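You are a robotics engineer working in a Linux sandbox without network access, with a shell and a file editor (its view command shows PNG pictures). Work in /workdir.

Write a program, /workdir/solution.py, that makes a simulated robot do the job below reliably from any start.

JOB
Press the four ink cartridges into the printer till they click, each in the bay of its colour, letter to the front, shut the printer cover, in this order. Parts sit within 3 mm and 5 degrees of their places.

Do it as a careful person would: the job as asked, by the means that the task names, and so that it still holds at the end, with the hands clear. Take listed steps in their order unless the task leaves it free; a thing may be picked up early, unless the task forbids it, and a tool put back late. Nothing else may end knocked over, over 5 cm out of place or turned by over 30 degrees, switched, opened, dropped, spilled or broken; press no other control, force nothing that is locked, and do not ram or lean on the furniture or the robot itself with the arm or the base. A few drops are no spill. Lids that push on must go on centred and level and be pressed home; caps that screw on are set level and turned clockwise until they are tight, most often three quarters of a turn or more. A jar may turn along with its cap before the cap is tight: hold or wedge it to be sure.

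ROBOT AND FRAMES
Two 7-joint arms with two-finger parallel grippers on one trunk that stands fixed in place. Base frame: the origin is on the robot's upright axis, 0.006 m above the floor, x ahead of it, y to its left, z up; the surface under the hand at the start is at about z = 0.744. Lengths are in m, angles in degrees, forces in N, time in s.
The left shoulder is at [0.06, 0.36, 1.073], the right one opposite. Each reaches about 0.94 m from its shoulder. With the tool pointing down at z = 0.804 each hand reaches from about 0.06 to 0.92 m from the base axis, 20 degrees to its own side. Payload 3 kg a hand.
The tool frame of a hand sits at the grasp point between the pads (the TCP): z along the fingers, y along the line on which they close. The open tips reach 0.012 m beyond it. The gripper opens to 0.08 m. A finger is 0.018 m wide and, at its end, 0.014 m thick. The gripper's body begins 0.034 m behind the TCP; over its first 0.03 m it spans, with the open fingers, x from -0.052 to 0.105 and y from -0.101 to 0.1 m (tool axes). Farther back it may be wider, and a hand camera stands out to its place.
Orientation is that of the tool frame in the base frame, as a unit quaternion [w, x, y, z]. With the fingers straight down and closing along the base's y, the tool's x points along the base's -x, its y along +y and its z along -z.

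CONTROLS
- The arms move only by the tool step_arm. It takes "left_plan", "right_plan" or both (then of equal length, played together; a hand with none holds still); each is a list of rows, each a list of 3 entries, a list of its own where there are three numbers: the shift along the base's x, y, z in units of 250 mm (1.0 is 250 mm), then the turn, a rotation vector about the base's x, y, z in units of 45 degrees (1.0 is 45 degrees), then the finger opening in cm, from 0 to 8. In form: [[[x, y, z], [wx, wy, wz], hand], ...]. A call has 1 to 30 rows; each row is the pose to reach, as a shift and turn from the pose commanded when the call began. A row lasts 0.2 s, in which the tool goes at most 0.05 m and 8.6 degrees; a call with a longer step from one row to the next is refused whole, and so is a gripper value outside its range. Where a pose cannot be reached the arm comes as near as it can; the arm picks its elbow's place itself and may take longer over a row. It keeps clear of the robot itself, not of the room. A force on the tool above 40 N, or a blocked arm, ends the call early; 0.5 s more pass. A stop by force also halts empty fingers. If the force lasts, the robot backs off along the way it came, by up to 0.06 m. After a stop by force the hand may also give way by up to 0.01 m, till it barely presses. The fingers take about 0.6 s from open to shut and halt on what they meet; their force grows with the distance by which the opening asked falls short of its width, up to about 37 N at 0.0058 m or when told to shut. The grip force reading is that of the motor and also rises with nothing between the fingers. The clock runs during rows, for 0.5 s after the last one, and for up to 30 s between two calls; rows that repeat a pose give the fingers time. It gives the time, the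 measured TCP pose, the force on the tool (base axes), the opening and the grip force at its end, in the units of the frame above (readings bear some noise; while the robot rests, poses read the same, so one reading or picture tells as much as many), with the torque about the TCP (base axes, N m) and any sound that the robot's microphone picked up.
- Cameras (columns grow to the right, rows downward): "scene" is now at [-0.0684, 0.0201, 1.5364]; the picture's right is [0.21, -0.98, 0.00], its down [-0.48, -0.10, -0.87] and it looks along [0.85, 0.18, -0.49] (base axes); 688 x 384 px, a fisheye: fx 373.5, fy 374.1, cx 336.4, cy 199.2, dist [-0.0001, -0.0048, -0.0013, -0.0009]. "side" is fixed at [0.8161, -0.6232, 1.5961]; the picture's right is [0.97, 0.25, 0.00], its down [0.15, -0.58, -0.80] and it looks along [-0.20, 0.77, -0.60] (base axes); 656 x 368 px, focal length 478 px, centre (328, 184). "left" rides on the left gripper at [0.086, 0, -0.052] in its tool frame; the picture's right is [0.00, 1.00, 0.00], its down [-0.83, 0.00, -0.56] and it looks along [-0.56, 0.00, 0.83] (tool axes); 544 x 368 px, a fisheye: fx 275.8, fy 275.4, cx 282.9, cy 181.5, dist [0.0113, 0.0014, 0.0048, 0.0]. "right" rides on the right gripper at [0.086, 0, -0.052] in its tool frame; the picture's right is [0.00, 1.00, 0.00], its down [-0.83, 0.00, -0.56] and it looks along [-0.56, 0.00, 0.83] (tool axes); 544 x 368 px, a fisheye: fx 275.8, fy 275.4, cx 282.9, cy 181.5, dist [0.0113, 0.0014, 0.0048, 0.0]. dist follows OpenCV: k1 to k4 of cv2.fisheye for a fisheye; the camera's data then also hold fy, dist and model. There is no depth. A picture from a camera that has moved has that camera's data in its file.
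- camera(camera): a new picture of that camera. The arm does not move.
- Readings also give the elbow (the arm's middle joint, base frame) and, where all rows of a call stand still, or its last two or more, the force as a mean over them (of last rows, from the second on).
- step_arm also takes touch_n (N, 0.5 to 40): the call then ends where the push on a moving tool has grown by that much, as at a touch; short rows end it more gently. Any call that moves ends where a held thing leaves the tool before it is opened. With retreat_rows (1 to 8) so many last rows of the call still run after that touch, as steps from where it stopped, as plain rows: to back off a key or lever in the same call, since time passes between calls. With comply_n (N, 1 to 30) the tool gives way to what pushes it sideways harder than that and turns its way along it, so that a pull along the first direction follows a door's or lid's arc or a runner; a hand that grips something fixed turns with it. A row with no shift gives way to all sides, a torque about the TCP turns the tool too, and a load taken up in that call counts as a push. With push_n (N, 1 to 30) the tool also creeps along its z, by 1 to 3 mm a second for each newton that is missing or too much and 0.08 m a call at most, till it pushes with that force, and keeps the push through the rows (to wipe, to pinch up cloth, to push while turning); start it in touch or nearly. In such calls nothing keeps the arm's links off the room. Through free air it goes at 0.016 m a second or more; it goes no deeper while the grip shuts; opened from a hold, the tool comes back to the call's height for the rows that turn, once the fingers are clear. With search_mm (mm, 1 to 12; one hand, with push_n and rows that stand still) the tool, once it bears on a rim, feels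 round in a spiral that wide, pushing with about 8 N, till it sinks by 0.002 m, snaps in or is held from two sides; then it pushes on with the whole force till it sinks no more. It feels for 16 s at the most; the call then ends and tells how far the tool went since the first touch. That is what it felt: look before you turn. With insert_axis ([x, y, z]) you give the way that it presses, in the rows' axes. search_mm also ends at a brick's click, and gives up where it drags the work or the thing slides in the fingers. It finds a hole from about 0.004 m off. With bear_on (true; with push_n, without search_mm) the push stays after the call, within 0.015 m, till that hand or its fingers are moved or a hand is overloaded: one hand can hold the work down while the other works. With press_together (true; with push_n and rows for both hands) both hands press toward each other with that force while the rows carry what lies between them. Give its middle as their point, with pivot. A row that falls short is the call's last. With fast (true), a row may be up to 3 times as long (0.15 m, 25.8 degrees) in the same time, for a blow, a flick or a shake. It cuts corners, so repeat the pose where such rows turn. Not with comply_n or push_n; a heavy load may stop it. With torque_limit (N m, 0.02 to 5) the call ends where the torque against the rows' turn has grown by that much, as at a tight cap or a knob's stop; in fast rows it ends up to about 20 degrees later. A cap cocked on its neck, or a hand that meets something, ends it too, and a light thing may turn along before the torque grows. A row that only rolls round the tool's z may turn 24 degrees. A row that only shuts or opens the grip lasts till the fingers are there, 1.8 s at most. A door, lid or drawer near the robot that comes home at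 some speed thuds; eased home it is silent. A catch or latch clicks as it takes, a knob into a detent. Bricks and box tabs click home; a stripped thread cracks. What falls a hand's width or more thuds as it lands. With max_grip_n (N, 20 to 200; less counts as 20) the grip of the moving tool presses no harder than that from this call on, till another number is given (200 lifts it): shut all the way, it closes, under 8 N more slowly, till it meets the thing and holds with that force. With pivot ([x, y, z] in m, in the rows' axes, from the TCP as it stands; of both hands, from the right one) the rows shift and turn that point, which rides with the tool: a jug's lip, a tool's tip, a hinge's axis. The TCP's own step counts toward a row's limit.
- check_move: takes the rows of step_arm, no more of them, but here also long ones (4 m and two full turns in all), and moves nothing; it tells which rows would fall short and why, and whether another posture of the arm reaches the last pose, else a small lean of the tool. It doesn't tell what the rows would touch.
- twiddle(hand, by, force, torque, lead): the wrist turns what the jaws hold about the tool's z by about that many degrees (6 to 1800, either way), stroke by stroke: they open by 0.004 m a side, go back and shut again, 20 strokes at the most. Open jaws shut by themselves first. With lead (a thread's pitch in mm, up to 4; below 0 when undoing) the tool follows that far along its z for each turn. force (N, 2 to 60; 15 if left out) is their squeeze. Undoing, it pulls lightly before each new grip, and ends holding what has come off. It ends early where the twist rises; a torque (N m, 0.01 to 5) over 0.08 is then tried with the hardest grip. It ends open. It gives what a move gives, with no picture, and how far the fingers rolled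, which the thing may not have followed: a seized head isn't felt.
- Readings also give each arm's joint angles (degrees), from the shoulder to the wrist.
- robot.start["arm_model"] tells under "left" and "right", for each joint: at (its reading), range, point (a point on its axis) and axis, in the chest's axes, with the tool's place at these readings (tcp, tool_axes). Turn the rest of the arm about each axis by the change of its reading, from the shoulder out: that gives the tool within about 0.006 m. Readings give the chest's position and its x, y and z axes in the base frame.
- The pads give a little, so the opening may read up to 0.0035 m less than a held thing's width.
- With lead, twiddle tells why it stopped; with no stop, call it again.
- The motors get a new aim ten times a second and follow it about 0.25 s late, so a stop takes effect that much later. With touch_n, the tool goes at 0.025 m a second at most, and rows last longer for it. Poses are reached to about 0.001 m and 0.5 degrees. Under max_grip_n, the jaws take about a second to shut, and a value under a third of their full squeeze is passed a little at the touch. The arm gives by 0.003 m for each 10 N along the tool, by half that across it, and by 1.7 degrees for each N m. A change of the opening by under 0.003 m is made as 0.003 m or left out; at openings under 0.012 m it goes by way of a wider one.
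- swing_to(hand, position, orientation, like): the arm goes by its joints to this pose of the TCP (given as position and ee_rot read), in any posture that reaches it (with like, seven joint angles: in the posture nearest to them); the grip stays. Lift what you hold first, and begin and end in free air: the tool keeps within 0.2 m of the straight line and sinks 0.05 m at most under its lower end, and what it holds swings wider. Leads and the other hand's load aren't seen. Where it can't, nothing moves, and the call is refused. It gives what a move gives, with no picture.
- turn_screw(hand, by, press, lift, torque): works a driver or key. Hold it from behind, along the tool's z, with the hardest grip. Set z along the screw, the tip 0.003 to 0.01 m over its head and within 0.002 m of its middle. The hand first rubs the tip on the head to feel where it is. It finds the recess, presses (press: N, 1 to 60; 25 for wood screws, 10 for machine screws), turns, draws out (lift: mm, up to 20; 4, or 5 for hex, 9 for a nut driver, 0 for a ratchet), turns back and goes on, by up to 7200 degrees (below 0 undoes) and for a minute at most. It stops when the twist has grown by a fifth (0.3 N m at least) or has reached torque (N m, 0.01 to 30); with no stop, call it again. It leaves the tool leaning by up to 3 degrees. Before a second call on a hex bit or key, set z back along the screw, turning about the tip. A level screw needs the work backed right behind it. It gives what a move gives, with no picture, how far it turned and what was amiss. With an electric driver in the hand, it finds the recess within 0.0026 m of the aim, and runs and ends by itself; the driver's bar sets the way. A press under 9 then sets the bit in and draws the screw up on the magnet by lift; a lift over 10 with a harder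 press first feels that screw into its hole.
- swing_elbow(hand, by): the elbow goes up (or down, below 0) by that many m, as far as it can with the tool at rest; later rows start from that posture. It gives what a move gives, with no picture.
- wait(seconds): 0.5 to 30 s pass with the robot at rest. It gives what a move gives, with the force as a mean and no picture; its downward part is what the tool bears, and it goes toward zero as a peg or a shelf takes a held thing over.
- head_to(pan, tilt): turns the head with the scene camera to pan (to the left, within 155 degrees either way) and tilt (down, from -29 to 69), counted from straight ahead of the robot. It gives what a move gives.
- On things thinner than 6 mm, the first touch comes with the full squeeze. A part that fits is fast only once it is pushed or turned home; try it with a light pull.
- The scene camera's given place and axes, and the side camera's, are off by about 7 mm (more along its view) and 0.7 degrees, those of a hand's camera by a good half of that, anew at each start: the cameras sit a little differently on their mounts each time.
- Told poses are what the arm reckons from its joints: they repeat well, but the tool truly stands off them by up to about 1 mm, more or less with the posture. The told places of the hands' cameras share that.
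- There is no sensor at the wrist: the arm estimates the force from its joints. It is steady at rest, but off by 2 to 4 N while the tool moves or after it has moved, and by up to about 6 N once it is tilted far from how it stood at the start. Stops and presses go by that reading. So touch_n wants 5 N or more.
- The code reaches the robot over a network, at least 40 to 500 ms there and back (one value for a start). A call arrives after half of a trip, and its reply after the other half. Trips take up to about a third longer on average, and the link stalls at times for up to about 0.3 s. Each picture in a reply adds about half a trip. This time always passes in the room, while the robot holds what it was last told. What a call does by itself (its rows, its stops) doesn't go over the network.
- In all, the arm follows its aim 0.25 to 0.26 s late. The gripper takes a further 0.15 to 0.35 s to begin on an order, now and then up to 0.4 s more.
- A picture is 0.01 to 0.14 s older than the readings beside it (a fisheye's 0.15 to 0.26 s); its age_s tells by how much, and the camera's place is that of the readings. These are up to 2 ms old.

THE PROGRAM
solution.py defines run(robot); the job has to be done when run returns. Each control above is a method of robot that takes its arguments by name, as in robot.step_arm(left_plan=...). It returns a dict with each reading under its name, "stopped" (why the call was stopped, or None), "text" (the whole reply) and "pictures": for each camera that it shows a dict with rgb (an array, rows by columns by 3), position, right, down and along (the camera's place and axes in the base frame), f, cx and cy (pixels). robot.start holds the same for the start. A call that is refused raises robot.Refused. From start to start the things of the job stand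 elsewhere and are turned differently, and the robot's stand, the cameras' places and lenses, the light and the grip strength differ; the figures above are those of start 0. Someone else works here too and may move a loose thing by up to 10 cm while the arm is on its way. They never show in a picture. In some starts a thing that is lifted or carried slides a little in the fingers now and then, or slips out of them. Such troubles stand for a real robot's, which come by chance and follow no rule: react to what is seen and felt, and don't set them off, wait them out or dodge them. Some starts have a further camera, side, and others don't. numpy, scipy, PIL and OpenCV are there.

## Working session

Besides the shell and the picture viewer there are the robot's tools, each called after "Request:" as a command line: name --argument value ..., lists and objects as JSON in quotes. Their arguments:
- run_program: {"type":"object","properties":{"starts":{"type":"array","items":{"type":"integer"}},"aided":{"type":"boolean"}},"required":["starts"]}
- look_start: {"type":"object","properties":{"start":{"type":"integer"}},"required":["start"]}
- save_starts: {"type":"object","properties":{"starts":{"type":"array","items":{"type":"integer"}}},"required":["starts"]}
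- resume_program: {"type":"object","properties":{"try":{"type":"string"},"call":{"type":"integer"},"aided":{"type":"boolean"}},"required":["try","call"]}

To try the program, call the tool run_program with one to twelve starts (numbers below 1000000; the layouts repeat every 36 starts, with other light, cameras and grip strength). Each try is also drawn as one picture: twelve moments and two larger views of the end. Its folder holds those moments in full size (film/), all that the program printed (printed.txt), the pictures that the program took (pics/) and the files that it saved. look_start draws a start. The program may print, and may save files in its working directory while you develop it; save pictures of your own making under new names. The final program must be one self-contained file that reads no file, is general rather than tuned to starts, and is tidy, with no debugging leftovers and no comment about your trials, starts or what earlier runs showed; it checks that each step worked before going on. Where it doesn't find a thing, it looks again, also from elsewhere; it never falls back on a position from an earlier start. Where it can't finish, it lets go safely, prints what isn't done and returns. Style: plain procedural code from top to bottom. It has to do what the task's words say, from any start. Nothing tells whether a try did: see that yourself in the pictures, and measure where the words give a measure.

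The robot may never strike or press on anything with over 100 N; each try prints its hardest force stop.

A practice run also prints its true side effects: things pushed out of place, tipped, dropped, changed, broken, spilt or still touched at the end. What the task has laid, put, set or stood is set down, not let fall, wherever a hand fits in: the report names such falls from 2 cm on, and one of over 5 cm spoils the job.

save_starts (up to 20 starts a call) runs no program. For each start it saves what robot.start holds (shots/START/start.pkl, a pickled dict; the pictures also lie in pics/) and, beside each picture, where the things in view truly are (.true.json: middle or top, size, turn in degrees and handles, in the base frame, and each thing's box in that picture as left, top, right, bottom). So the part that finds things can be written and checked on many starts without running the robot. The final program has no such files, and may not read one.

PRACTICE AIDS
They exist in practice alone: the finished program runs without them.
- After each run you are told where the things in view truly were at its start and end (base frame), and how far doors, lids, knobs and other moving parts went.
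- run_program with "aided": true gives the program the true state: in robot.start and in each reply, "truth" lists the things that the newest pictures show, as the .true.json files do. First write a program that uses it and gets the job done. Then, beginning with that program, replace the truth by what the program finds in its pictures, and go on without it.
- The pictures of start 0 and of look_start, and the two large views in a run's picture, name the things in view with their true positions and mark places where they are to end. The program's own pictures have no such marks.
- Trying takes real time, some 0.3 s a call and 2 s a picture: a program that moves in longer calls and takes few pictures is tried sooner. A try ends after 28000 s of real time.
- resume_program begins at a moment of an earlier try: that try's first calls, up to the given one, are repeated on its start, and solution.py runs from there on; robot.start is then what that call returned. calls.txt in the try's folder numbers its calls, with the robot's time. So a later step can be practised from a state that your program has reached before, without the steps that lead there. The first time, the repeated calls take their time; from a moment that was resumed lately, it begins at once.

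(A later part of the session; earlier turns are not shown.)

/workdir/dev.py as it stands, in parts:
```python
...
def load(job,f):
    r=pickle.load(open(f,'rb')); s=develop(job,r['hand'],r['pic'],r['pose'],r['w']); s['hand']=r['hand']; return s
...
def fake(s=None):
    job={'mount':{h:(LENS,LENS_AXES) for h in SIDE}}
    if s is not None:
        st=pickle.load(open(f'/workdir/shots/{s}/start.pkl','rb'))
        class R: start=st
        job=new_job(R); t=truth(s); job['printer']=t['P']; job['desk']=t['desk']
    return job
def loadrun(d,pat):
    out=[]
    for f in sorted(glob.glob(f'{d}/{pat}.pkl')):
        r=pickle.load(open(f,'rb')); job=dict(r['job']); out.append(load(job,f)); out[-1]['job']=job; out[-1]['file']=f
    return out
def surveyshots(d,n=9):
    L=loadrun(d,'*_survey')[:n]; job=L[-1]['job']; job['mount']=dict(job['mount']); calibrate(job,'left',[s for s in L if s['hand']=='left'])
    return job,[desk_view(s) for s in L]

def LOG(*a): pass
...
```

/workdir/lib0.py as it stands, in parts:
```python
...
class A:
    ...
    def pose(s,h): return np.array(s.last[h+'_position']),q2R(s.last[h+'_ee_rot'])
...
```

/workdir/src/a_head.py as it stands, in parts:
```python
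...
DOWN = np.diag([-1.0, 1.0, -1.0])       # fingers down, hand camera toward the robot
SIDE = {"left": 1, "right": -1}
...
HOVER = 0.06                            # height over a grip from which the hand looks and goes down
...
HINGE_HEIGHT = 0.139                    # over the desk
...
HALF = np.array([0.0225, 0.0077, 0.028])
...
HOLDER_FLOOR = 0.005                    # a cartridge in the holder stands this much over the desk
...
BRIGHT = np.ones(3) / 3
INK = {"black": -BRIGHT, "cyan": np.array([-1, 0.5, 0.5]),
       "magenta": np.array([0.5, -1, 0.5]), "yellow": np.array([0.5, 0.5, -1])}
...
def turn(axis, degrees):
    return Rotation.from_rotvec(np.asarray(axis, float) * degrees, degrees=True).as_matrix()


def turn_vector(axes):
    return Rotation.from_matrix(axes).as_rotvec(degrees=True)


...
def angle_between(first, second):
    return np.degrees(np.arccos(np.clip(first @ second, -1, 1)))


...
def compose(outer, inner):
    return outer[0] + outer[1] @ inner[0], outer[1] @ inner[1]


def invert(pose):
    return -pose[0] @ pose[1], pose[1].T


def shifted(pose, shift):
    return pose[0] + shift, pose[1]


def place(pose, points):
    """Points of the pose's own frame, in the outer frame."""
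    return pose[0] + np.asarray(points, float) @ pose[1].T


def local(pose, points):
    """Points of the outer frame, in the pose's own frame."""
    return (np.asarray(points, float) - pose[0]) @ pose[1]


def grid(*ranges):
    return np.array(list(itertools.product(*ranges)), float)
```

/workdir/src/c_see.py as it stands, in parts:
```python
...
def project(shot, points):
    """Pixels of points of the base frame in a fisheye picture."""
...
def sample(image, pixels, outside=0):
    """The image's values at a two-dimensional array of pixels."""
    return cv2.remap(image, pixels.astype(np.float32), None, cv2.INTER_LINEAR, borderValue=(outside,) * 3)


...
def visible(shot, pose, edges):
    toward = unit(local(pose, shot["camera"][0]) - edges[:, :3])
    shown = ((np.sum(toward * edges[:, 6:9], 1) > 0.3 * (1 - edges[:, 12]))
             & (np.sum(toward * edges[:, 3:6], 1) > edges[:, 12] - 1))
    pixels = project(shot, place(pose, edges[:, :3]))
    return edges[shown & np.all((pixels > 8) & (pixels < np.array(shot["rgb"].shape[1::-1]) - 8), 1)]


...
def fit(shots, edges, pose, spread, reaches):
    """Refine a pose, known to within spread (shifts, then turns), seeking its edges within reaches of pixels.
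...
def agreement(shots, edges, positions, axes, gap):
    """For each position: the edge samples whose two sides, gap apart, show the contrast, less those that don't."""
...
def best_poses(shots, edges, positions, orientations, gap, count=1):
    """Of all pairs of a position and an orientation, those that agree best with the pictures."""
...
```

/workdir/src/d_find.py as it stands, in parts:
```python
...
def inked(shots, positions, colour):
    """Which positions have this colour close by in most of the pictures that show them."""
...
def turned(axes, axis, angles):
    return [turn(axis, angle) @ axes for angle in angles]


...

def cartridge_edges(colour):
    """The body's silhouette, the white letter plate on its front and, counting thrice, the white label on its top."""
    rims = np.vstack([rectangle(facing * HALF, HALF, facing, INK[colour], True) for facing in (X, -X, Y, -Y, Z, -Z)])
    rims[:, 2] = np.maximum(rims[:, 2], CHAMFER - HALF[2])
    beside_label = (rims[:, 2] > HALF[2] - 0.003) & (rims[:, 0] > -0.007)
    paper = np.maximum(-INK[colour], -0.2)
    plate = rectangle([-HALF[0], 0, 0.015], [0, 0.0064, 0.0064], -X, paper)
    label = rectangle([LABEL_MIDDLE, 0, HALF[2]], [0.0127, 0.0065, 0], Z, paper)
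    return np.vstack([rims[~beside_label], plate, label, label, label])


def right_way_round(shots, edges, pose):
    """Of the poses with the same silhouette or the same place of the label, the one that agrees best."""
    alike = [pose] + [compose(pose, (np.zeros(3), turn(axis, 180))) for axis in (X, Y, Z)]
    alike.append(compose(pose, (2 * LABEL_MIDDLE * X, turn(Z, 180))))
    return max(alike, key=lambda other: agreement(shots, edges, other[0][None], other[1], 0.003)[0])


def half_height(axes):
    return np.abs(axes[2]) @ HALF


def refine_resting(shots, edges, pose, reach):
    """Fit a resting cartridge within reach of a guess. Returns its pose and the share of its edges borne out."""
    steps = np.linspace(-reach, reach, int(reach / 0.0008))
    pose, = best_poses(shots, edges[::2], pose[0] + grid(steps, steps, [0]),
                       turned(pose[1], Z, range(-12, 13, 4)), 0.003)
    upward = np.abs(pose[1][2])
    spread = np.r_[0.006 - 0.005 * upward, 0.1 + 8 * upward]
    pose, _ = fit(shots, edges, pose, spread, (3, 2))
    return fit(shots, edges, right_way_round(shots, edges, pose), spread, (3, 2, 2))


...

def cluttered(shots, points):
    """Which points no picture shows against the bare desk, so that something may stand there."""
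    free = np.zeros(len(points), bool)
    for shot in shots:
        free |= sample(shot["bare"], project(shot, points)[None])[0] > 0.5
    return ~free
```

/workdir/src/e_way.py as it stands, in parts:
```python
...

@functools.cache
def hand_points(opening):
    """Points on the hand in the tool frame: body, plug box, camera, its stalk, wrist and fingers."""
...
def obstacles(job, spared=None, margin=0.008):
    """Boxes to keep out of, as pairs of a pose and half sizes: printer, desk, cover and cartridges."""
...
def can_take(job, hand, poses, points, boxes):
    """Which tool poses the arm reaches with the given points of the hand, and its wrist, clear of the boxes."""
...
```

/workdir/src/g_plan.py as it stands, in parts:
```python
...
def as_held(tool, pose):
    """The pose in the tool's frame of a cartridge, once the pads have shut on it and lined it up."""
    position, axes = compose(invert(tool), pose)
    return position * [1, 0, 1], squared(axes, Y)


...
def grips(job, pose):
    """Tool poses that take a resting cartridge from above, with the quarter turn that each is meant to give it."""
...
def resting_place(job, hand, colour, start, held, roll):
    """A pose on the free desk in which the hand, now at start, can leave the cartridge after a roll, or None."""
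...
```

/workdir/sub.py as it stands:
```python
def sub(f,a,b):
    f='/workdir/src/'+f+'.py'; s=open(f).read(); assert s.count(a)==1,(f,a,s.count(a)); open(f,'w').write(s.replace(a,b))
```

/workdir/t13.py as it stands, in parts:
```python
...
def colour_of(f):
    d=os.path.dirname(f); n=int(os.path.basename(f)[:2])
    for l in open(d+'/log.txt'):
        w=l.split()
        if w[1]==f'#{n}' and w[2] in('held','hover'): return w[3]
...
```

View /workdir/v/a.png

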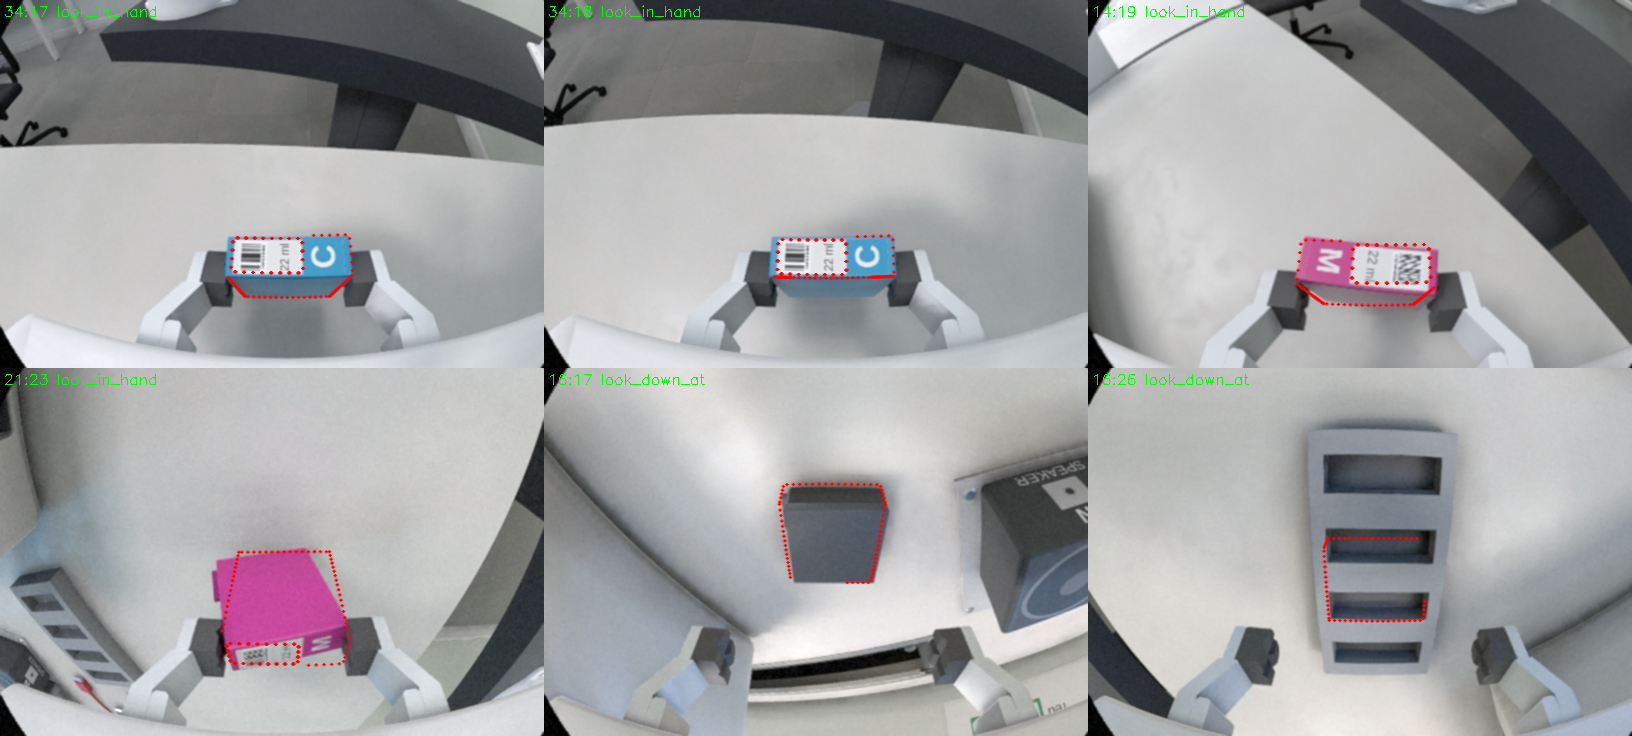

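```bash
cd /workdir && cat > t14.py <<'E'
from dev import *
from t13 import colour_of
F={**pickle.load(open('v/founda.pkl','rb')),**pickle.load(open('v/foundb.pkl','rb'))}
def feats(shots,colour,pose,support):
    edges=cartridge_edges(colour); inn=[];out=[];n=0
    for shot in shots:
        v=visible(shot,pose,edges); n+=len(v); r=v[v[:,12]>0]
        if len(r)<10: continue
        face=grid(np.linspace(-.017,.017,5),[0],np.linspace(-.022,.018,6))
        lv=lambda p:(lambda c:(c@INK[colour]) if colour=='black' else (c@INK[colour])/(0.2+c@BRIGHT))(sample(shot['rgb'],project(shot,place(pose,p))[None],np.nan)[0])
        inn+=list(lv(face)); out+=list(lv(r[:,:3]+0.003*(r[:,6:9]-r[:,3:6])))
    if not inn: inn=out=[0]
    return [support,agreement(shots,edges,pose[0][None],pose[1],0.003)[0]/max(n,1),n,*np.nanpercentile(inn,[10,50,90]),*np.nanpercentile(out,[50,80])]
def cands(job,shots,colour):
    spots = grid(np.arange(-0.46, 0.12, 0.005), np.arange(-0.36, 0.7, 0.005), [-HINGE_HEIGHT])
    spots = place(job["printer"], spots[(spots[:, 0] < -0.16) | (np.abs(spots[:, 1]) > 0.18)])
    edges=cartridge_edges(colour)
    for k,rest in enumerate((np.eye(3),turn(X, 90),turn(Y, 90),turn(X, 180))):
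        middles = spots + (half_height(rest) + 0.7 * HOLDER_FLOOR * (rest[2, 2] == 1)) * Z
        for guess in best_poses(shots, edges[::3], middles[inked(shots, middles, colour)],turned(rest, Z, range(0, 360, 15)), 0.005, 3):
            yield k,*refine_resting(shots, edges, guess, 0.005)
rows=[]
for s in map(int,sys.argv[2:]):
    job,shots=surveyshots(f'runs/008_start{s}')
    for c in INK:
        if c=='black':
            for k,p,sup in cands(job,shots,c):
                d=np.linalg.norm((p[0]-F[s,c][0])[:2]); near=min(np.linalg.norm((p[0]-F[s,o][0])[:2]) for o in INK)
                if near>0.025: rows.append((s,c,k,0,*feats(shots,c,p,sup)))
        p,sup=refine_resting(shots,cartridge_edges(c),F[s,c],0.003); rows.append((s,c,int(p[1][2,2]<.5),1,*feats(shots,c,p,sup)))
pickle.dump(rows,open(f'v/f{sys.argv[1]}.pkl','wb'))
E
export OMP_NUM_THREADS=1; python t14.py a 5 7 9 13 14 16 2>/dev/null & python t14.py b 18 34 21 22 27 10 2>/dev/null; wait; python - <<'E'
import pickle,numpy as np
R=pickle.load(open('/workdir/v/fa.pkl','rb'))+pickle.load(open('/workdir/v/fb.pkl','rb'))
f=lambda r:print(r[0],r[1][0],r[2],r[3],' '.join('%.2f'%x for x in r[4:]))
print('true black'); [f(r) for r in R if r[3] and r[1]=='black']
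print('false black'); [f(r) for r in sorted([r for r in R if not r[3]],key=lambda r:-r[4]*r[5])[:14]]
print('true col'); [f(r) for r in sorted([r for r in R if r[3] and r[1]!='black'],key=lambda r:r[4]*r[5])[:6]]
E
```

```text
true black
5 b 0 1 0.64 0.35 400.00 -1.24 -0.47 -0.10 -0.30 -0.19
7 b 0 1 0.70 0.37 386.00 -1.39 -0.49 -0.15 -0.43 -0.23
9 b 1 1 0.75 0.39 152.00 -0.39 -0.32 -0.21 -0.69 -0.41
13 b 1 1 0.76 0.46 220.00 -0.25 -0.24 -0.21 -0.65 -0.56
14 b 0 1 0.69 0.40 358.00 -1.13 -0.31 -0.14 -0.33 -0.20
16 b 1 1 0.91 0.69 107.00 -0.42 -0.29 -0.24 -0.74 -0.63
18 b 1 1 0.85 0.66 117.00 -0.25 -0.23 -0.21 -0.74 -0.64
34 b 0 1 0.74 0.45 406.00 -1.21 -0.24 -0.12 -0.44 -0.34
21 b 0 1 0.74 0.46 396.00 -1.06 -0.29 -0.18 -0.50 -0.34
22 b 0 1 0.72 0.42 406.00 -1.17 -0.30 -0.15 -0.39 -0.17
27 b 0 1 0.95 0.62 297.00 -1.13 -0.41 -0.25 -0.73 -0.57
10 b 0 1 0.74 0.48 274.00 -1.26 -0.19 -0.13 -0.46 -0.29
false black
5 b 2 0 0.70 0.45 182.00 -0.36 -0.13 -0.10 -0.41 -0.29
10 b 1 0 0.70 0.43 104.00 -0.77 -0.29 -0.03 -0.78 -0.62
10 b 1 0 0.52 0.57 68.00 0.00 0.00 0.00 0.00 0.00
34 b 2 0 0.70 0.41 177.00 -0.52 -0.17 -0.13 -0.47 -0.31
10 b 1 0 0.54 0.49 78.00 -0.73 -0.40 -0.04 -0.44 -0.27
18 b 2 0 0.64 0.38 146.00 -0.44 -0.17 -0.12 -0.54 -0.27
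9 b 2 0 0.57 0.40 180.00 -0.39 -0.16 -0.13 -0.42 -0.32
14 b 2 0 0.60 0.37 150.00 -0.49 -0.19 -0.13 -0.52 -0.32
7 b 2 0 0.61 0.31 145.00 -0.50 -0.20 -0.10 -0.48 -0.36
7 b 2 0 0.54 0.34 120.00 -0.55 -0.21 -0.15 -0.52 -0.34
14 b 2 0 0.52 0.34 131.00 -0.38 -0.14 -0.07 -0.40 -0.31
21 b 2 0 0.55 0.31 120.00 -0.44 -0.18 -0.10 -0.46 -0.34
13 b 2 0 0.55 0.29 152.00 -0.44 -0.17 -0.09 -0.50 -0.34
22 b 2 0 0.56 0.27 243.00 -0.59 -0.23 -0.18 -0.43 -0.33
true col
34 c 0 1 0.61 0.42 243.00 0.01 0.34 0.49 0.05 0.09
27 c 0 1 0.69 0.38 401.00 -0.02 0.31 0.53 0.02 0.06
9 m 0 1 0.65 0.43 364.00 0.01 0.43 0.60 0.03 0.07
9 c 0 1 0.67 0.44 303.00 -0.06 0.31 0.55 0.07 0.10
34 m 0 1 0.71 0.44 412.00 0.04 0.37 0.52 0.02 0.03
5 m 0 1 0.71 0.45 412.00 0.01 0.31 0.55 0.03 0.05
```

```bash
cd /workdir && cat > t15.py <<'E'
from dev import *
import dev
dev.cluttered=lambda sh,p:np.zeros(len(p),bool)
s=int(sys.argv[1]); job=fake(s); job['shots']=[]; job['held']=1
for bx,by in ((0.38,0),(0.45,0),(0.45,-0.15),(0.45,0.15)):
    spot=np.array([bx,by,job['desk']]); dev.free_spot=lambda j,c:spot
    print(bx,by,(local(job['printer'],spot)*1000).round())
    for hand in SIDE:
        line=''
        for yaw in range(0,360,15):
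            pose=(spot+HALF[1]*Z,turn(Z,yaw+90)@turn(X,90)); job['cartridges']={'black':pose}; ch='.'
            for tool,roll in grips(job,pose):
                if roll and abs(tool[1][2,1])<.01 and abs(angle_between(tool[1][:,2],-Z)-24)<1 and tool[1][2,0]<0:
                    held=as_held(tool,pose)
                    if can_take(job,hand,[tool,shifted(tool,HOVER*Z)],hand_points(.06),obstacles(job,'black'))[0].all():
                        ch='#' if resting_place(job,hand,'black',shifted(tool,HOVER*Z),held,roll) else 'o'
            line+=ch
        # set-down map
        held=(np.array([0,0,0.]),None); l2=[]
        for yaw in range(0,360,30):
            tool=(spot+0.042*Z,turn(Z,yaw)@turn(Y,66)@DOWN); g,a=can_take(job,hand,[tool],hand_points(.06),obstacles(job,'black'))
            l2.append(f"{yaw}:{a[0,2]:.0f},{a[0,4]:.0f},{a[0,5]:.0f},{a[0,6]:.0f}" if g[0] else '-')
        print('  ',hand[0],line,*l2)
E
export OMP_NUM_THREADS=1; python t15.py 34 > v/l1.txt & python t15.py 4 > v/l2.txt; wait; cat v/l1.txt v/l2.txt
```

```text
0.38 0 [-408.  333. -139.]
   l #####..............##### 0:6,28,93,21 30:9,49,76,24 60:10,79,62,19 90:9,118,57,7 - - 180:-9,-109,58,-10 210:-10,-71,64,-21 240:-8,-44,80,-25 270:-5,-24,97,-19 300:-1,-7,108,-6 330:2,11,107,10
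   r ######..............#### 0:6,28,93,21 30:2,11,107,10 60:-1,-7,108,-6 90:-5,-24,97,-19 120:-8,-44,80,-24 150:-10,-71,64,-21 180:-9,-109,58,-10 - - 270:9,118,57,7 300:10,79,62,19 330:9,49,76,24
0.45 0 [-340.  318. -139.]
   l ######.......#.....##### 0:6,25,103,24 30:9,44,82,29 60:12,71,63,25 90:12,110,54,14 - - 180:-12,-116,53,-11 210:-12,-76,61,-24 240:-10,-47,79,-29 270:-6,-28,100,-25 300:-2,-11,117,-12 -
   r ######.....#.......##### 0:6,25,103,24 30:2,8,118,9 60:-2,-11,116,-12 90:-6,-28,100,-25 120:-10,-47,79,-29 150:-12,-76,61,-24 180:-12,-116,53,-11 - - 270:12,109,54,14 300:12,71,63,25 -
0.45 -0.15 [-371.  172. -139.]
   l ######......###....##### - - 60:18,75,55,35 - - - 180:-20,-94,46,-27 210:-15,-59,67,-40 240:-11,-39,96,-42 - - -
   r #####.............###### - - 60:-3,-18,97,-14 90:-7,-37,83,-21 120:-9,-61,68,-19 150:-8,-96,61,-10 - - 240:7,132,61,1 270:8,92,61,11 300:9,58,70,20 -
0.45 0.15 [-308.  465. -139.]
   l #######.............#### 0:3,16,98,12 30:6,35,85,20 60:9,58,70,20 90:8,92,61,11 120:7,132,60,1 - - 210:-8,-96,61,-10 240:-9,-61,69,-19 270:-7,-37,83,-21 300:-3,-18,97,-14 330:-0,-1,103,-1
   r ######....###......##### - - - - 120:-11,-39,96,-42 150:-15,-59,67,-39 180:-20,-94,46,-27 - - - 300:18,75,55,35 330:13,48,81,41
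0.38 0 [-340.  192. -139.]
   l ######.............##### - 30:8,49,77,25 60:10,79,63,20 90:8,118,57,9 - - 180:-8,-109,58,-12 210:-10,-71,65,-22 240:-8,-44,81,-25 270:-5,-25,98,-20 - -
   r ######.............##### - 30:2,11,108,10 60:-1,-7,109,-6 90:-5,-25,98,-20 120:-8,-44,81,-25 150:-10,-71,65,-22 180:-8,-109,58,-12 - - 270:8,118,57,9 - -
0.45 0 [-270.  200. -139.]
   l .....#.......#.......... - - - 90:10,109,54,15 - - 180:-10,-116,54,-13 210:-12,-76,62,-25 240:-9,-48,80,-30 - - -
   r .....#.....#............ - - - 90:-6,-28,100,-25 120:-9,-48,80,-30 150:-12,-76,62,-25 180:-10,-116,54,-13 - - - - -
0.45 -0.15 [-252.   51. -139.]
   l ............###......... - - - - - - 180:-19,-94,47,-28 210:-15,-60,68,-40 - - - -
   r ........................ - - - - 120:-8,-62,70,-20 150:-7,-96,61,-12 180:-7,-137,60,-2 - - - - -
0.45 0.15 [-288.  349. -139.]
   l #######.............#### 0:3,17,99,13 30:6,35,86,21 60:8,58,71,21 90:8,91,62,13 120:6,132,60,3 - 180:-7,-137,60,-2 210:-7,-96,61,-12 240:-8,-61,70,-20 270:-6,-37,84,-21 - 330:-0,-1,104,-1
   r ######....###......##### - - - - 120:-11,-39,97,-42 150:-15,-60,68,-40 180:-19,-94,47,-28 - - - - -
```

```bash
cd /workdir && python - <<'E'
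from sub import sub
sub('b_arm',' & (angles[:, 5] > 8)','')
sub('e_way','.max() < 45','.max() < 60')
E
sed -i 's/print(.  .,hand\[0\],line,\*l2)/print("  ",hand[0],line)/' t15.py; export OMP_NUM_THREADS=1; python t15.py 34 > v/l1.txt & python t15.py 4 > v/l2.txt; wait; paste v/l1.txt v/l2.txt
```

```text
0.38 0 [-408.  333. -139.]	0.38 0 [-340.  192. -139.]
   l ###########........#####	   l #######.####.......#####
   r ######........##########	   r ######.......####.######
0.45 0 [-340.  318. -139.]	0.45 0 [-270.  200. -139.]
   l ##############.....#####	   l .....#########..........
   r ######.....#############	   r .....#.....#######......
0.45 -0.15 [-371.  172. -139.]	0.45 -0.15 [-252.   51. -139.]
   l ###############....#####	   l ........#######.........
   r #####...........########	   r .............#.#........
0.45 0.15 [-308.  465. -139.]	0.45 0.15 [-288.  349. -139.]
   l #########...........####	   l #######.##.#........####
   r ######....##############	   r ######....##############
```

```bash
cd /workdir && python - <<'E'
from sub import sub
s=open('src/d_find.py').read()
a=s.index('def refine_resting('); b=s.index('def cluttered(')
s=s[:a]+'''def colours_at(shot, pose, points):
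    return sample(shot["rgb"], project(shot, place(pose, points))[None], 1)[0]


def is_ink(rgb, colour):
    """Which of these picture colours are those of the cartridge's plastic."""
    bright = rgb @ BRIGHT
    strengths = {name: rgb @ weights / (0.2 + bright) for name, weights in INK.items()}
    strongest = np.max(list(strengths.values()), 0)
    if colour == "black":
        return (strongest < 0.2) & (bright < 0.55)
    return (strongest > 0.16) & (strengths[colour] == strongest)


def likeness(shots, colour, pose):
    """From 0 to 1: whether the colour fills the outline and ends there, and whether an upturned side is plain."""
    edges, inside, outside, blemish = cartridge_edges(colour), [], [], []
    for shot in shots:
        rims = visible(shot, pose, edges[edges[:, 12] > 0])
        if len(rims) > 35:
            inward = rims[:, 3:6] - rims[:, 6:9]
            inside.append(is_ink(colours_at(shot, pose, rims[:, :3] + 0.002 * inward), colour).mean())
            outside.append(is_ink(colours_at(shot, pose, rims[:, :3] - 0.0025 * inward), colour).mean())
            side = grid(np.linspace(-0.7, 0.7, 6), [np.sign(pose[1][2, 1])], np.linspace(-0.7, 0.7, 7)) * HALF
            low, high = np.percentile(colours_at(shot, pose, side) @ BRIGHT, [8, 92])
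            blemish.append((high - low) / (high + 0.1) * (abs(pose[1][2, 1]) > 0.7))
    if not inside:
        return 0.0
    return min(1, np.mean(inside) / 0.7) * (1 - 0.4 * np.mean(outside)) * np.interp(min(blemish), [0.2, 0.5], [1, 0.3])


def refine_resting(shots, colour, pose, reach):
    """Fit a resting cartridge within reach of a guess. Returns its pose and its merit, from 0 to 1."""
    steps, edges = np.linspace(-reach, reach, int(reach / 0.0008)), cartridge_edges(colour)
    pose, = best_poses(shots, edges[::2], pose[0] + grid(steps, steps, [0]),
                       turned(pose[1], Z, range(-12, 13, 4)), 0.003)
    upward = np.abs(pose[1][2])
    spread = np.r_[0.006 - 0.005 * upward, 0.1 + 8 * upward]
    pose, _ = fit(shots, edges, pose, spread, (3, 2))
    pose, support = fit(shots, edges, right_way_round(shots, edges, pose), spread, (3, 2, 2))
    return pose, support * likeness(shots, colour, pose)


def find_cartridge(job, colour):
    """The likeliest pose of a cartridge, resting on any face on the desk or in the holder, and its merit."""
    spots = grid(np.arange(-0.46, 0.2, 0.005), np.arange(-0.36, 0.7, 0.005), [-HINGE_HEIGHT])
    spots = place(job["printer"], spots[(spots[:, 0] < -0.16) | (np.abs(spots[:, 1]) > 0.18)])
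    for position in [pose[0] for pose in job["cartridges"].values()] + job["ruled out"][colour]:
        spots = spots[np.linalg.norm((spots - position)[:, :2], axis=1) > 0.014]
    shots, edges, found = job["shots"], cartridge_edges(colour), []
    for rest, trust in ((np.eye(3), 1), (turn(X, 90), 1), (turn(Y, 90), 0.7), (turn(X, 180), 0.7)):
        middles = spots + (half_height(rest) + 0.7 * HOLDER_FLOOR * (rest[2, 2] == 1)) * Z
        for guess in best_poses(shots, edges[::3], middles[inked(shots, middles, colour)],
                                turned(rest, Z, range(0, 360, 15)), 0.005, 3):
            pose, merit = refine_resting(shots, colour, guess, 0.005)
            found.append((pose, trust * merit))
    LOG("found", colour, *[(np.round(local(job["printer"], p[0]) * 1000).tolist(), round(float(m), 2)) for p, m in sorted(found, key=lambda r: -r[1])[:2]]); job["dev"] = found
    return max(found, key=lambda result: result[1], default=(None, 0.0))


def find_held(shot, colour, held):
    """The pose in the tool's frame of a held cartridge, which may have slid or turned between the pads, or None."""
    view, edges = dict(shot, camera=compose(invert(shot["tool"]), shot["camera"])), cartridge_edges(colour)
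    steps, closing = np.arange(-0.015, 0.0151, 0.0015), np.abs(held[1][1])
    guesses, found = [held], []
    for spin in turned(np.eye(3), Y, range(-36, 37, 12)):
        guesses += best_poses([view], edges[::2], spin @ held[0] + grid(steps, [0], steps),
                              turned(spin @ held[1], Y, (-4, 0, 4)), 0.002)
    for guess in guesses:
        pose, support = fit([view], edges, right_way_round([view], edges, guess),
                            np.r_[0.005 - 0.003 * closing, 1 + 8 * closing], (4, 3, 2, 2, 2))
        merit = support * likeness([shot], colour, compose(shot["tool"], pose))
        found.append((pose, merit - 5 * np.linalg.norm(pose[0] - held[0])))
    pose, merit = max(found, key=lambda result: result[1])
    LOG("held", colour, (pose[0] - held[0]) * 1000, turn_vector(pose[1] @ held[1].T), round(merit, 2))
    return pose if merit > 0.35 else None


'''+s[b:]
open('src/d_find.py','w').write(s)
sub('d_find','def cartridge_edges(colour):','@functools.cache\ndef cartridge_edges(colour):')
E
cat > t14.py <<'E'
from dev import *
import dev
from t13 import colour_of
F={**pickle.load(open('v/founda.pkl','rb')),**pickle.load(open('v/foundb.pkl','rb'))}
if sys.argv[1]=='s':
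  for s in (5,7,9,13,14,16,18,34,21,22,27,10):
    job,job['shots']=surveyshots(f'runs/008_start{s}'); job['cartridges']={}; job['ruled out']={c:[] for c in INK}; line=[]
    for c in reversed(INK):
        find_cartridge(job,c); fo=job['dev']
        ok=lambda p:np.linalg.norm(p[0]-F[s,c][0])<0.004 and abs(p[1][:,2]@F[s,c][1][:,2])>0.9
        line.append('%s %.2f/%.2f'%(c[0],max([m for p,m in fo if ok(p)]+[0]),max([m for p,m in fo if not ok(p)]+[0]))); job['cartridges'][c]=F[s,c]
    print(s,*line)
else:
  for d in sorted(glob.glob('runs/009_*')+glob.glob('runs/010_*')):
    line=[]
    def L(_,c,dp,r,m): line.append(f"{os.path.basename(shot['file'])[:2]}{c[0]}{m:.2f}"+(f"({dp[0]:.0f},{dp[2]:.0f},{r.round()})" if np.linalg.norm(dp)>2.5 or np.linalg.norm(r)>3 else ''))
    dev.LOG=L
    for shot in loadrun(d,'*_look_in_hand'): find_held(shot,colour_of(shot['file']),shot['job']['held'])
    line.append('| hover')
    for shot in loadrun(d,'*_look_down_at'):
        c=colour_of(shot['file']); line.append(f"{os.path.basename(shot['file'])[:2]}{c[0]}{refine_resting([shot],c,shot['job']['cartridges'][c],0.016)[1]:.2f}")
    print(d[5:],*line)
E
export OMP_NUM_THREADS=1; python t14.py s > v/l1.txt & python t14.py h > v/l2.txt; wait; cat v/l1.txt; sed -E 's/ +/ /g; s/0\.([0-9][0-9])/.\1/g' v/l2.txt
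```

```text
5 y 0.71/0.32 m 0.68/0.30 c 0.74/0.17 b 0.45/0.34
7 y 0.81/0.18 m 0.79/0.31 c 0.72/0.22 b 0.51/0.30
9 y 0.78/0.20 m 0.61/0.38 c 0.63/0.19 b 0.64/0.28
13 y 0.88/0.30 m 0.79/0.23 c 0.72/0.26 b 0.66/0.31
14 y 0.97/0.44 m 0.69/0.32 c 0.73/0.23 b 0.46/0.33
16 y 0.74/0.25 m 0.81/0.18 c 0.79/0.19 b 0.85/0.28
18 y 0.83/0.23 m 0.79/0.31 c 0.83/0.18 b 0.86/0.35
34 y 0.75/0.26 m 0.63/0.28 c 0.54/0.14 b 0.55/0.37
21 y 0.82/0.23 m 0.82/0.61 c 0.76/0.29 b 0.52/0.36
22 y 0.92/0.39 m 0.80/0.41 c 0.58/0.31 b 0.52/0.28
27 y 0.77/0.22 m 0.80/0.16 c 0.70/0.21 b 0.90/0.34
10 y 0.81/0.30 m 0.82/0.40 c 0.82/0.32 b 0.58/0.23
009_start1 07y.92 08y.91 10b.57 11b.48 13m.91 14m.89 16c.69 18c.90 19c.91 | hover 06y.89 09b.49 12m.92 15c.74 17c.97
009_start20 07y.91 08y.94 | hover 06y.94 09b.45
010_start0 07y.87 08y.83 10b.58 11b.48 13m.66(2,-2,[ 0. -2. -0.]) 15m.87 16m.79 18c.80 20c.87 21c.83 | hover 06y.86 09b.54 12m.72 14m.94 17c.74 19c.97
010_start10 07y.88 09y.87 10y.90 12b.73 14b.55(-1,5,[ 0. -0. 0.]) 15b.48 17m.62 23m.90 24m.88 26c.39(-2,-2,[ -0. 172. 0.]) 27c.41(-2,-2,[ -0. 172. -0.]) | hover 06y.85 08y.97 11b.56 13b.86 16m.73 18m.48 22m.96 25c.76
010_start14 07b.53 08b.49 10m.65 17m.75(-1,5,[-0. 2. 0.]) 19m.78(4,7,[-3. 19. 3.]) 20m.83(1,4,[-4. 9. 2.]) | hover 06b.45 09m.74 11m.94 15m.73 16m.73 18m.79
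010_start16 07y.93 08y.93 10m.92 11m.92 13c.93 15c.90 16c.90 | hover 06y.93 09m.88 12c.86 14c.97 17b.83 21b.10 22b.10 26b.15 27b.04
010_start21 07y.94 08y.93 10b.56 11b.48 12b.83(-6,-0,[ 0. -12. -0.]) 13b.87 15b.55 16b.50 18c.66 20c.94 21c.91 23m.19(-1,4,[ -0. 178. 0.]) 24m.26(-2,3,[-180. 0. -10.]) | hover 06y.91 09b.62 14b.91 17c.70 19c.98 22m.85
010_start34 07b.57 08b.49 10m.90 11m.88 17c.88(3,10,[ 0. 21. -0.]) 18c.77(-1,-6,[ -0. -12. -0.]) 26c.89 | hover 06b.53 09m.82 12c.68 16c.74 19c.83 20c.94 24c.92 25c.91 27c.02
010_start5 07b.61(-1,9,[0. 0. 0.]) 08b.93 | hover 06b.48 09b.17 16b.84
010_start7 07b.54 08b.47 | hover 06b.55 12b.15 16b.28
```

```bash
cd /workdir && python - <<'E'
from sub import sub
sub('d_find','''        if len(rims) > 35:
            inward = rims[:, 3:6] - rims[:, 6:9]
            inside.append(is_ink(colours_at(shot, pose, rims[:, :3] + 0.002 * inward), colour).mean())
            outside.append(is_ink(colours_at(shot, pose, rims[:, :3] - 0.0025 * inward), colour).mean())
''','''        if len(rims) > 15:
            inner, outer = (colours_at(shot, pose, rims[:, :3] + by * (rims[:, 3:6] - rims[:, 6:9])) for by in (0.002, -0.0025))
            inside.append(is_ink(inner, colour).mean())
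            outside.append((is_ink(outer, colour) & (outer @ BRIGHT < 1.3 * inner @ BRIGHT)).mean())
''')
sub('d_find','1 - 0.4 * np.mean(outside)','1 - 0.5 * np.mean(outside)')
sub('c_see','''             & (np.sum(toward * edges[:, 3:6], 1) > edges[:, 12] - 1))''','''             & (np.sum(toward * edges[:, 3:6], 1) > edges[:, 12] - 1)
             & (np.abs(np.sum(toward * np.cross(edges[:, 3:6], edges[:, 6:9]), 1)) < 0.95))''')
E
export OMP_NUM_THREADS=1; python t14.py s > v/l1.txt & python t14.py h > v/l2.txt; wait; cat v/l1.txt; sed -E 's/ +/ /g; s/0\.([0-9][0-9])/.\1/g; s/ [0-9]+[ymc]\.[7-9][0-9]( |$)/ /g;s/ [0-9]+[ymc]\.[7-9][0-9]( |$)/ /g' v/l2.txt
```

```text
5 y 0.72/0.34 m 0.70/0.27 c 0.75/0.18 b 0.58/0.45
7 y 0.81/0.18 m 0.74/0.43 c 0.74/0.21 b 0.63/0.36
9 y 0.78/0.21 m 0.67/0.31 c 0.64/0.16 b 0.68/0.35
13 y 0.88/0.28 m 0.74/0.20 c 0.73/0.22 b 0.72/0.37
14 y 0.97/0.47 m 0.56/0.26 c 0.71/0.25 b 0.60/0.36
16 y 0.73/0.21 m 0.81/0.19 c 0.78/0.19 b 0.89/0.28
18 y 0.83/0.23 m 0.79/0.30 c 0.83/0.15 b 0.84/0.39
34 y 0.74/0.30 m 0.60/0.27 c 0.44/0.70 b 0.69/0.44
21 y 0.85/0.21 m 0.82/0.60 c 0.75/0.20 b 0.69/0.41
22 y 0.91/0.39 m 0.80/0.43 c 0.60/0.28 b 0.58/0.35
27 y 0.79/0.23 m 0.79/0.19 c 0.68/0.23 b 0.94/0.40
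10 y 0.81/0.30 m 0.82/0.39 c 0.81/0.24 b 0.64/0.27
009_start1 10b.67 11b.59 16c.69 | hover 09b.55 
009_start20 | hover 09b.63
010_start0 10b.70 11b.54 13m.66(2,-2,[ 0. -2. -0.]) 20c.87 | hover 09b.60 19c.97
010_start10 12b.79 14b.67(-1,5,[ 0. -0. 0.]) 15b.56 17m.62 26c.32(-3,0,[-1. -0. 0.]) 27c.34(-3,-0,[-1. 0. 0.]) | hover 11b.77 13b.95 18m.47 
010_start14 07b.65 08b.57 10m.65 17m.74(-1,5,[-0. 2. 0.]) 19m.57(1,3,[-2. 8. 1.]) 20m.58(1,3,[-2. 8. 1.]) | hover 06b.51 16m.73 
010_start16 11m.93 | hover 14c.97 17b.83 21b.10 22b.10 26b.18 27b.05
010_start21 10b.70 11b.58 12b.82(-6,-0,[ 0. -12. -0.]) 13b.86 15b.69 16b.60 18c.66 23m.18(-1,4,[ -0. 178. 0.]) 24m.25(-2,3,[-180. 0. -10.]) | hover 09b.69 14b.95 
010_start34 07b.70 08b.58 18c.89(-1,-6,[ -0. -12. -0.]) | hover 06b.64 12c.68 24c.92 27c.02
010_start5 07b.71(-1,9,[0. 0. 0.]) 08b.95 | hover 06b.55 09b.17 16b.87
010_start7 07b.65 08b.57 | hover 06b.62 12b.15 16b.29
```

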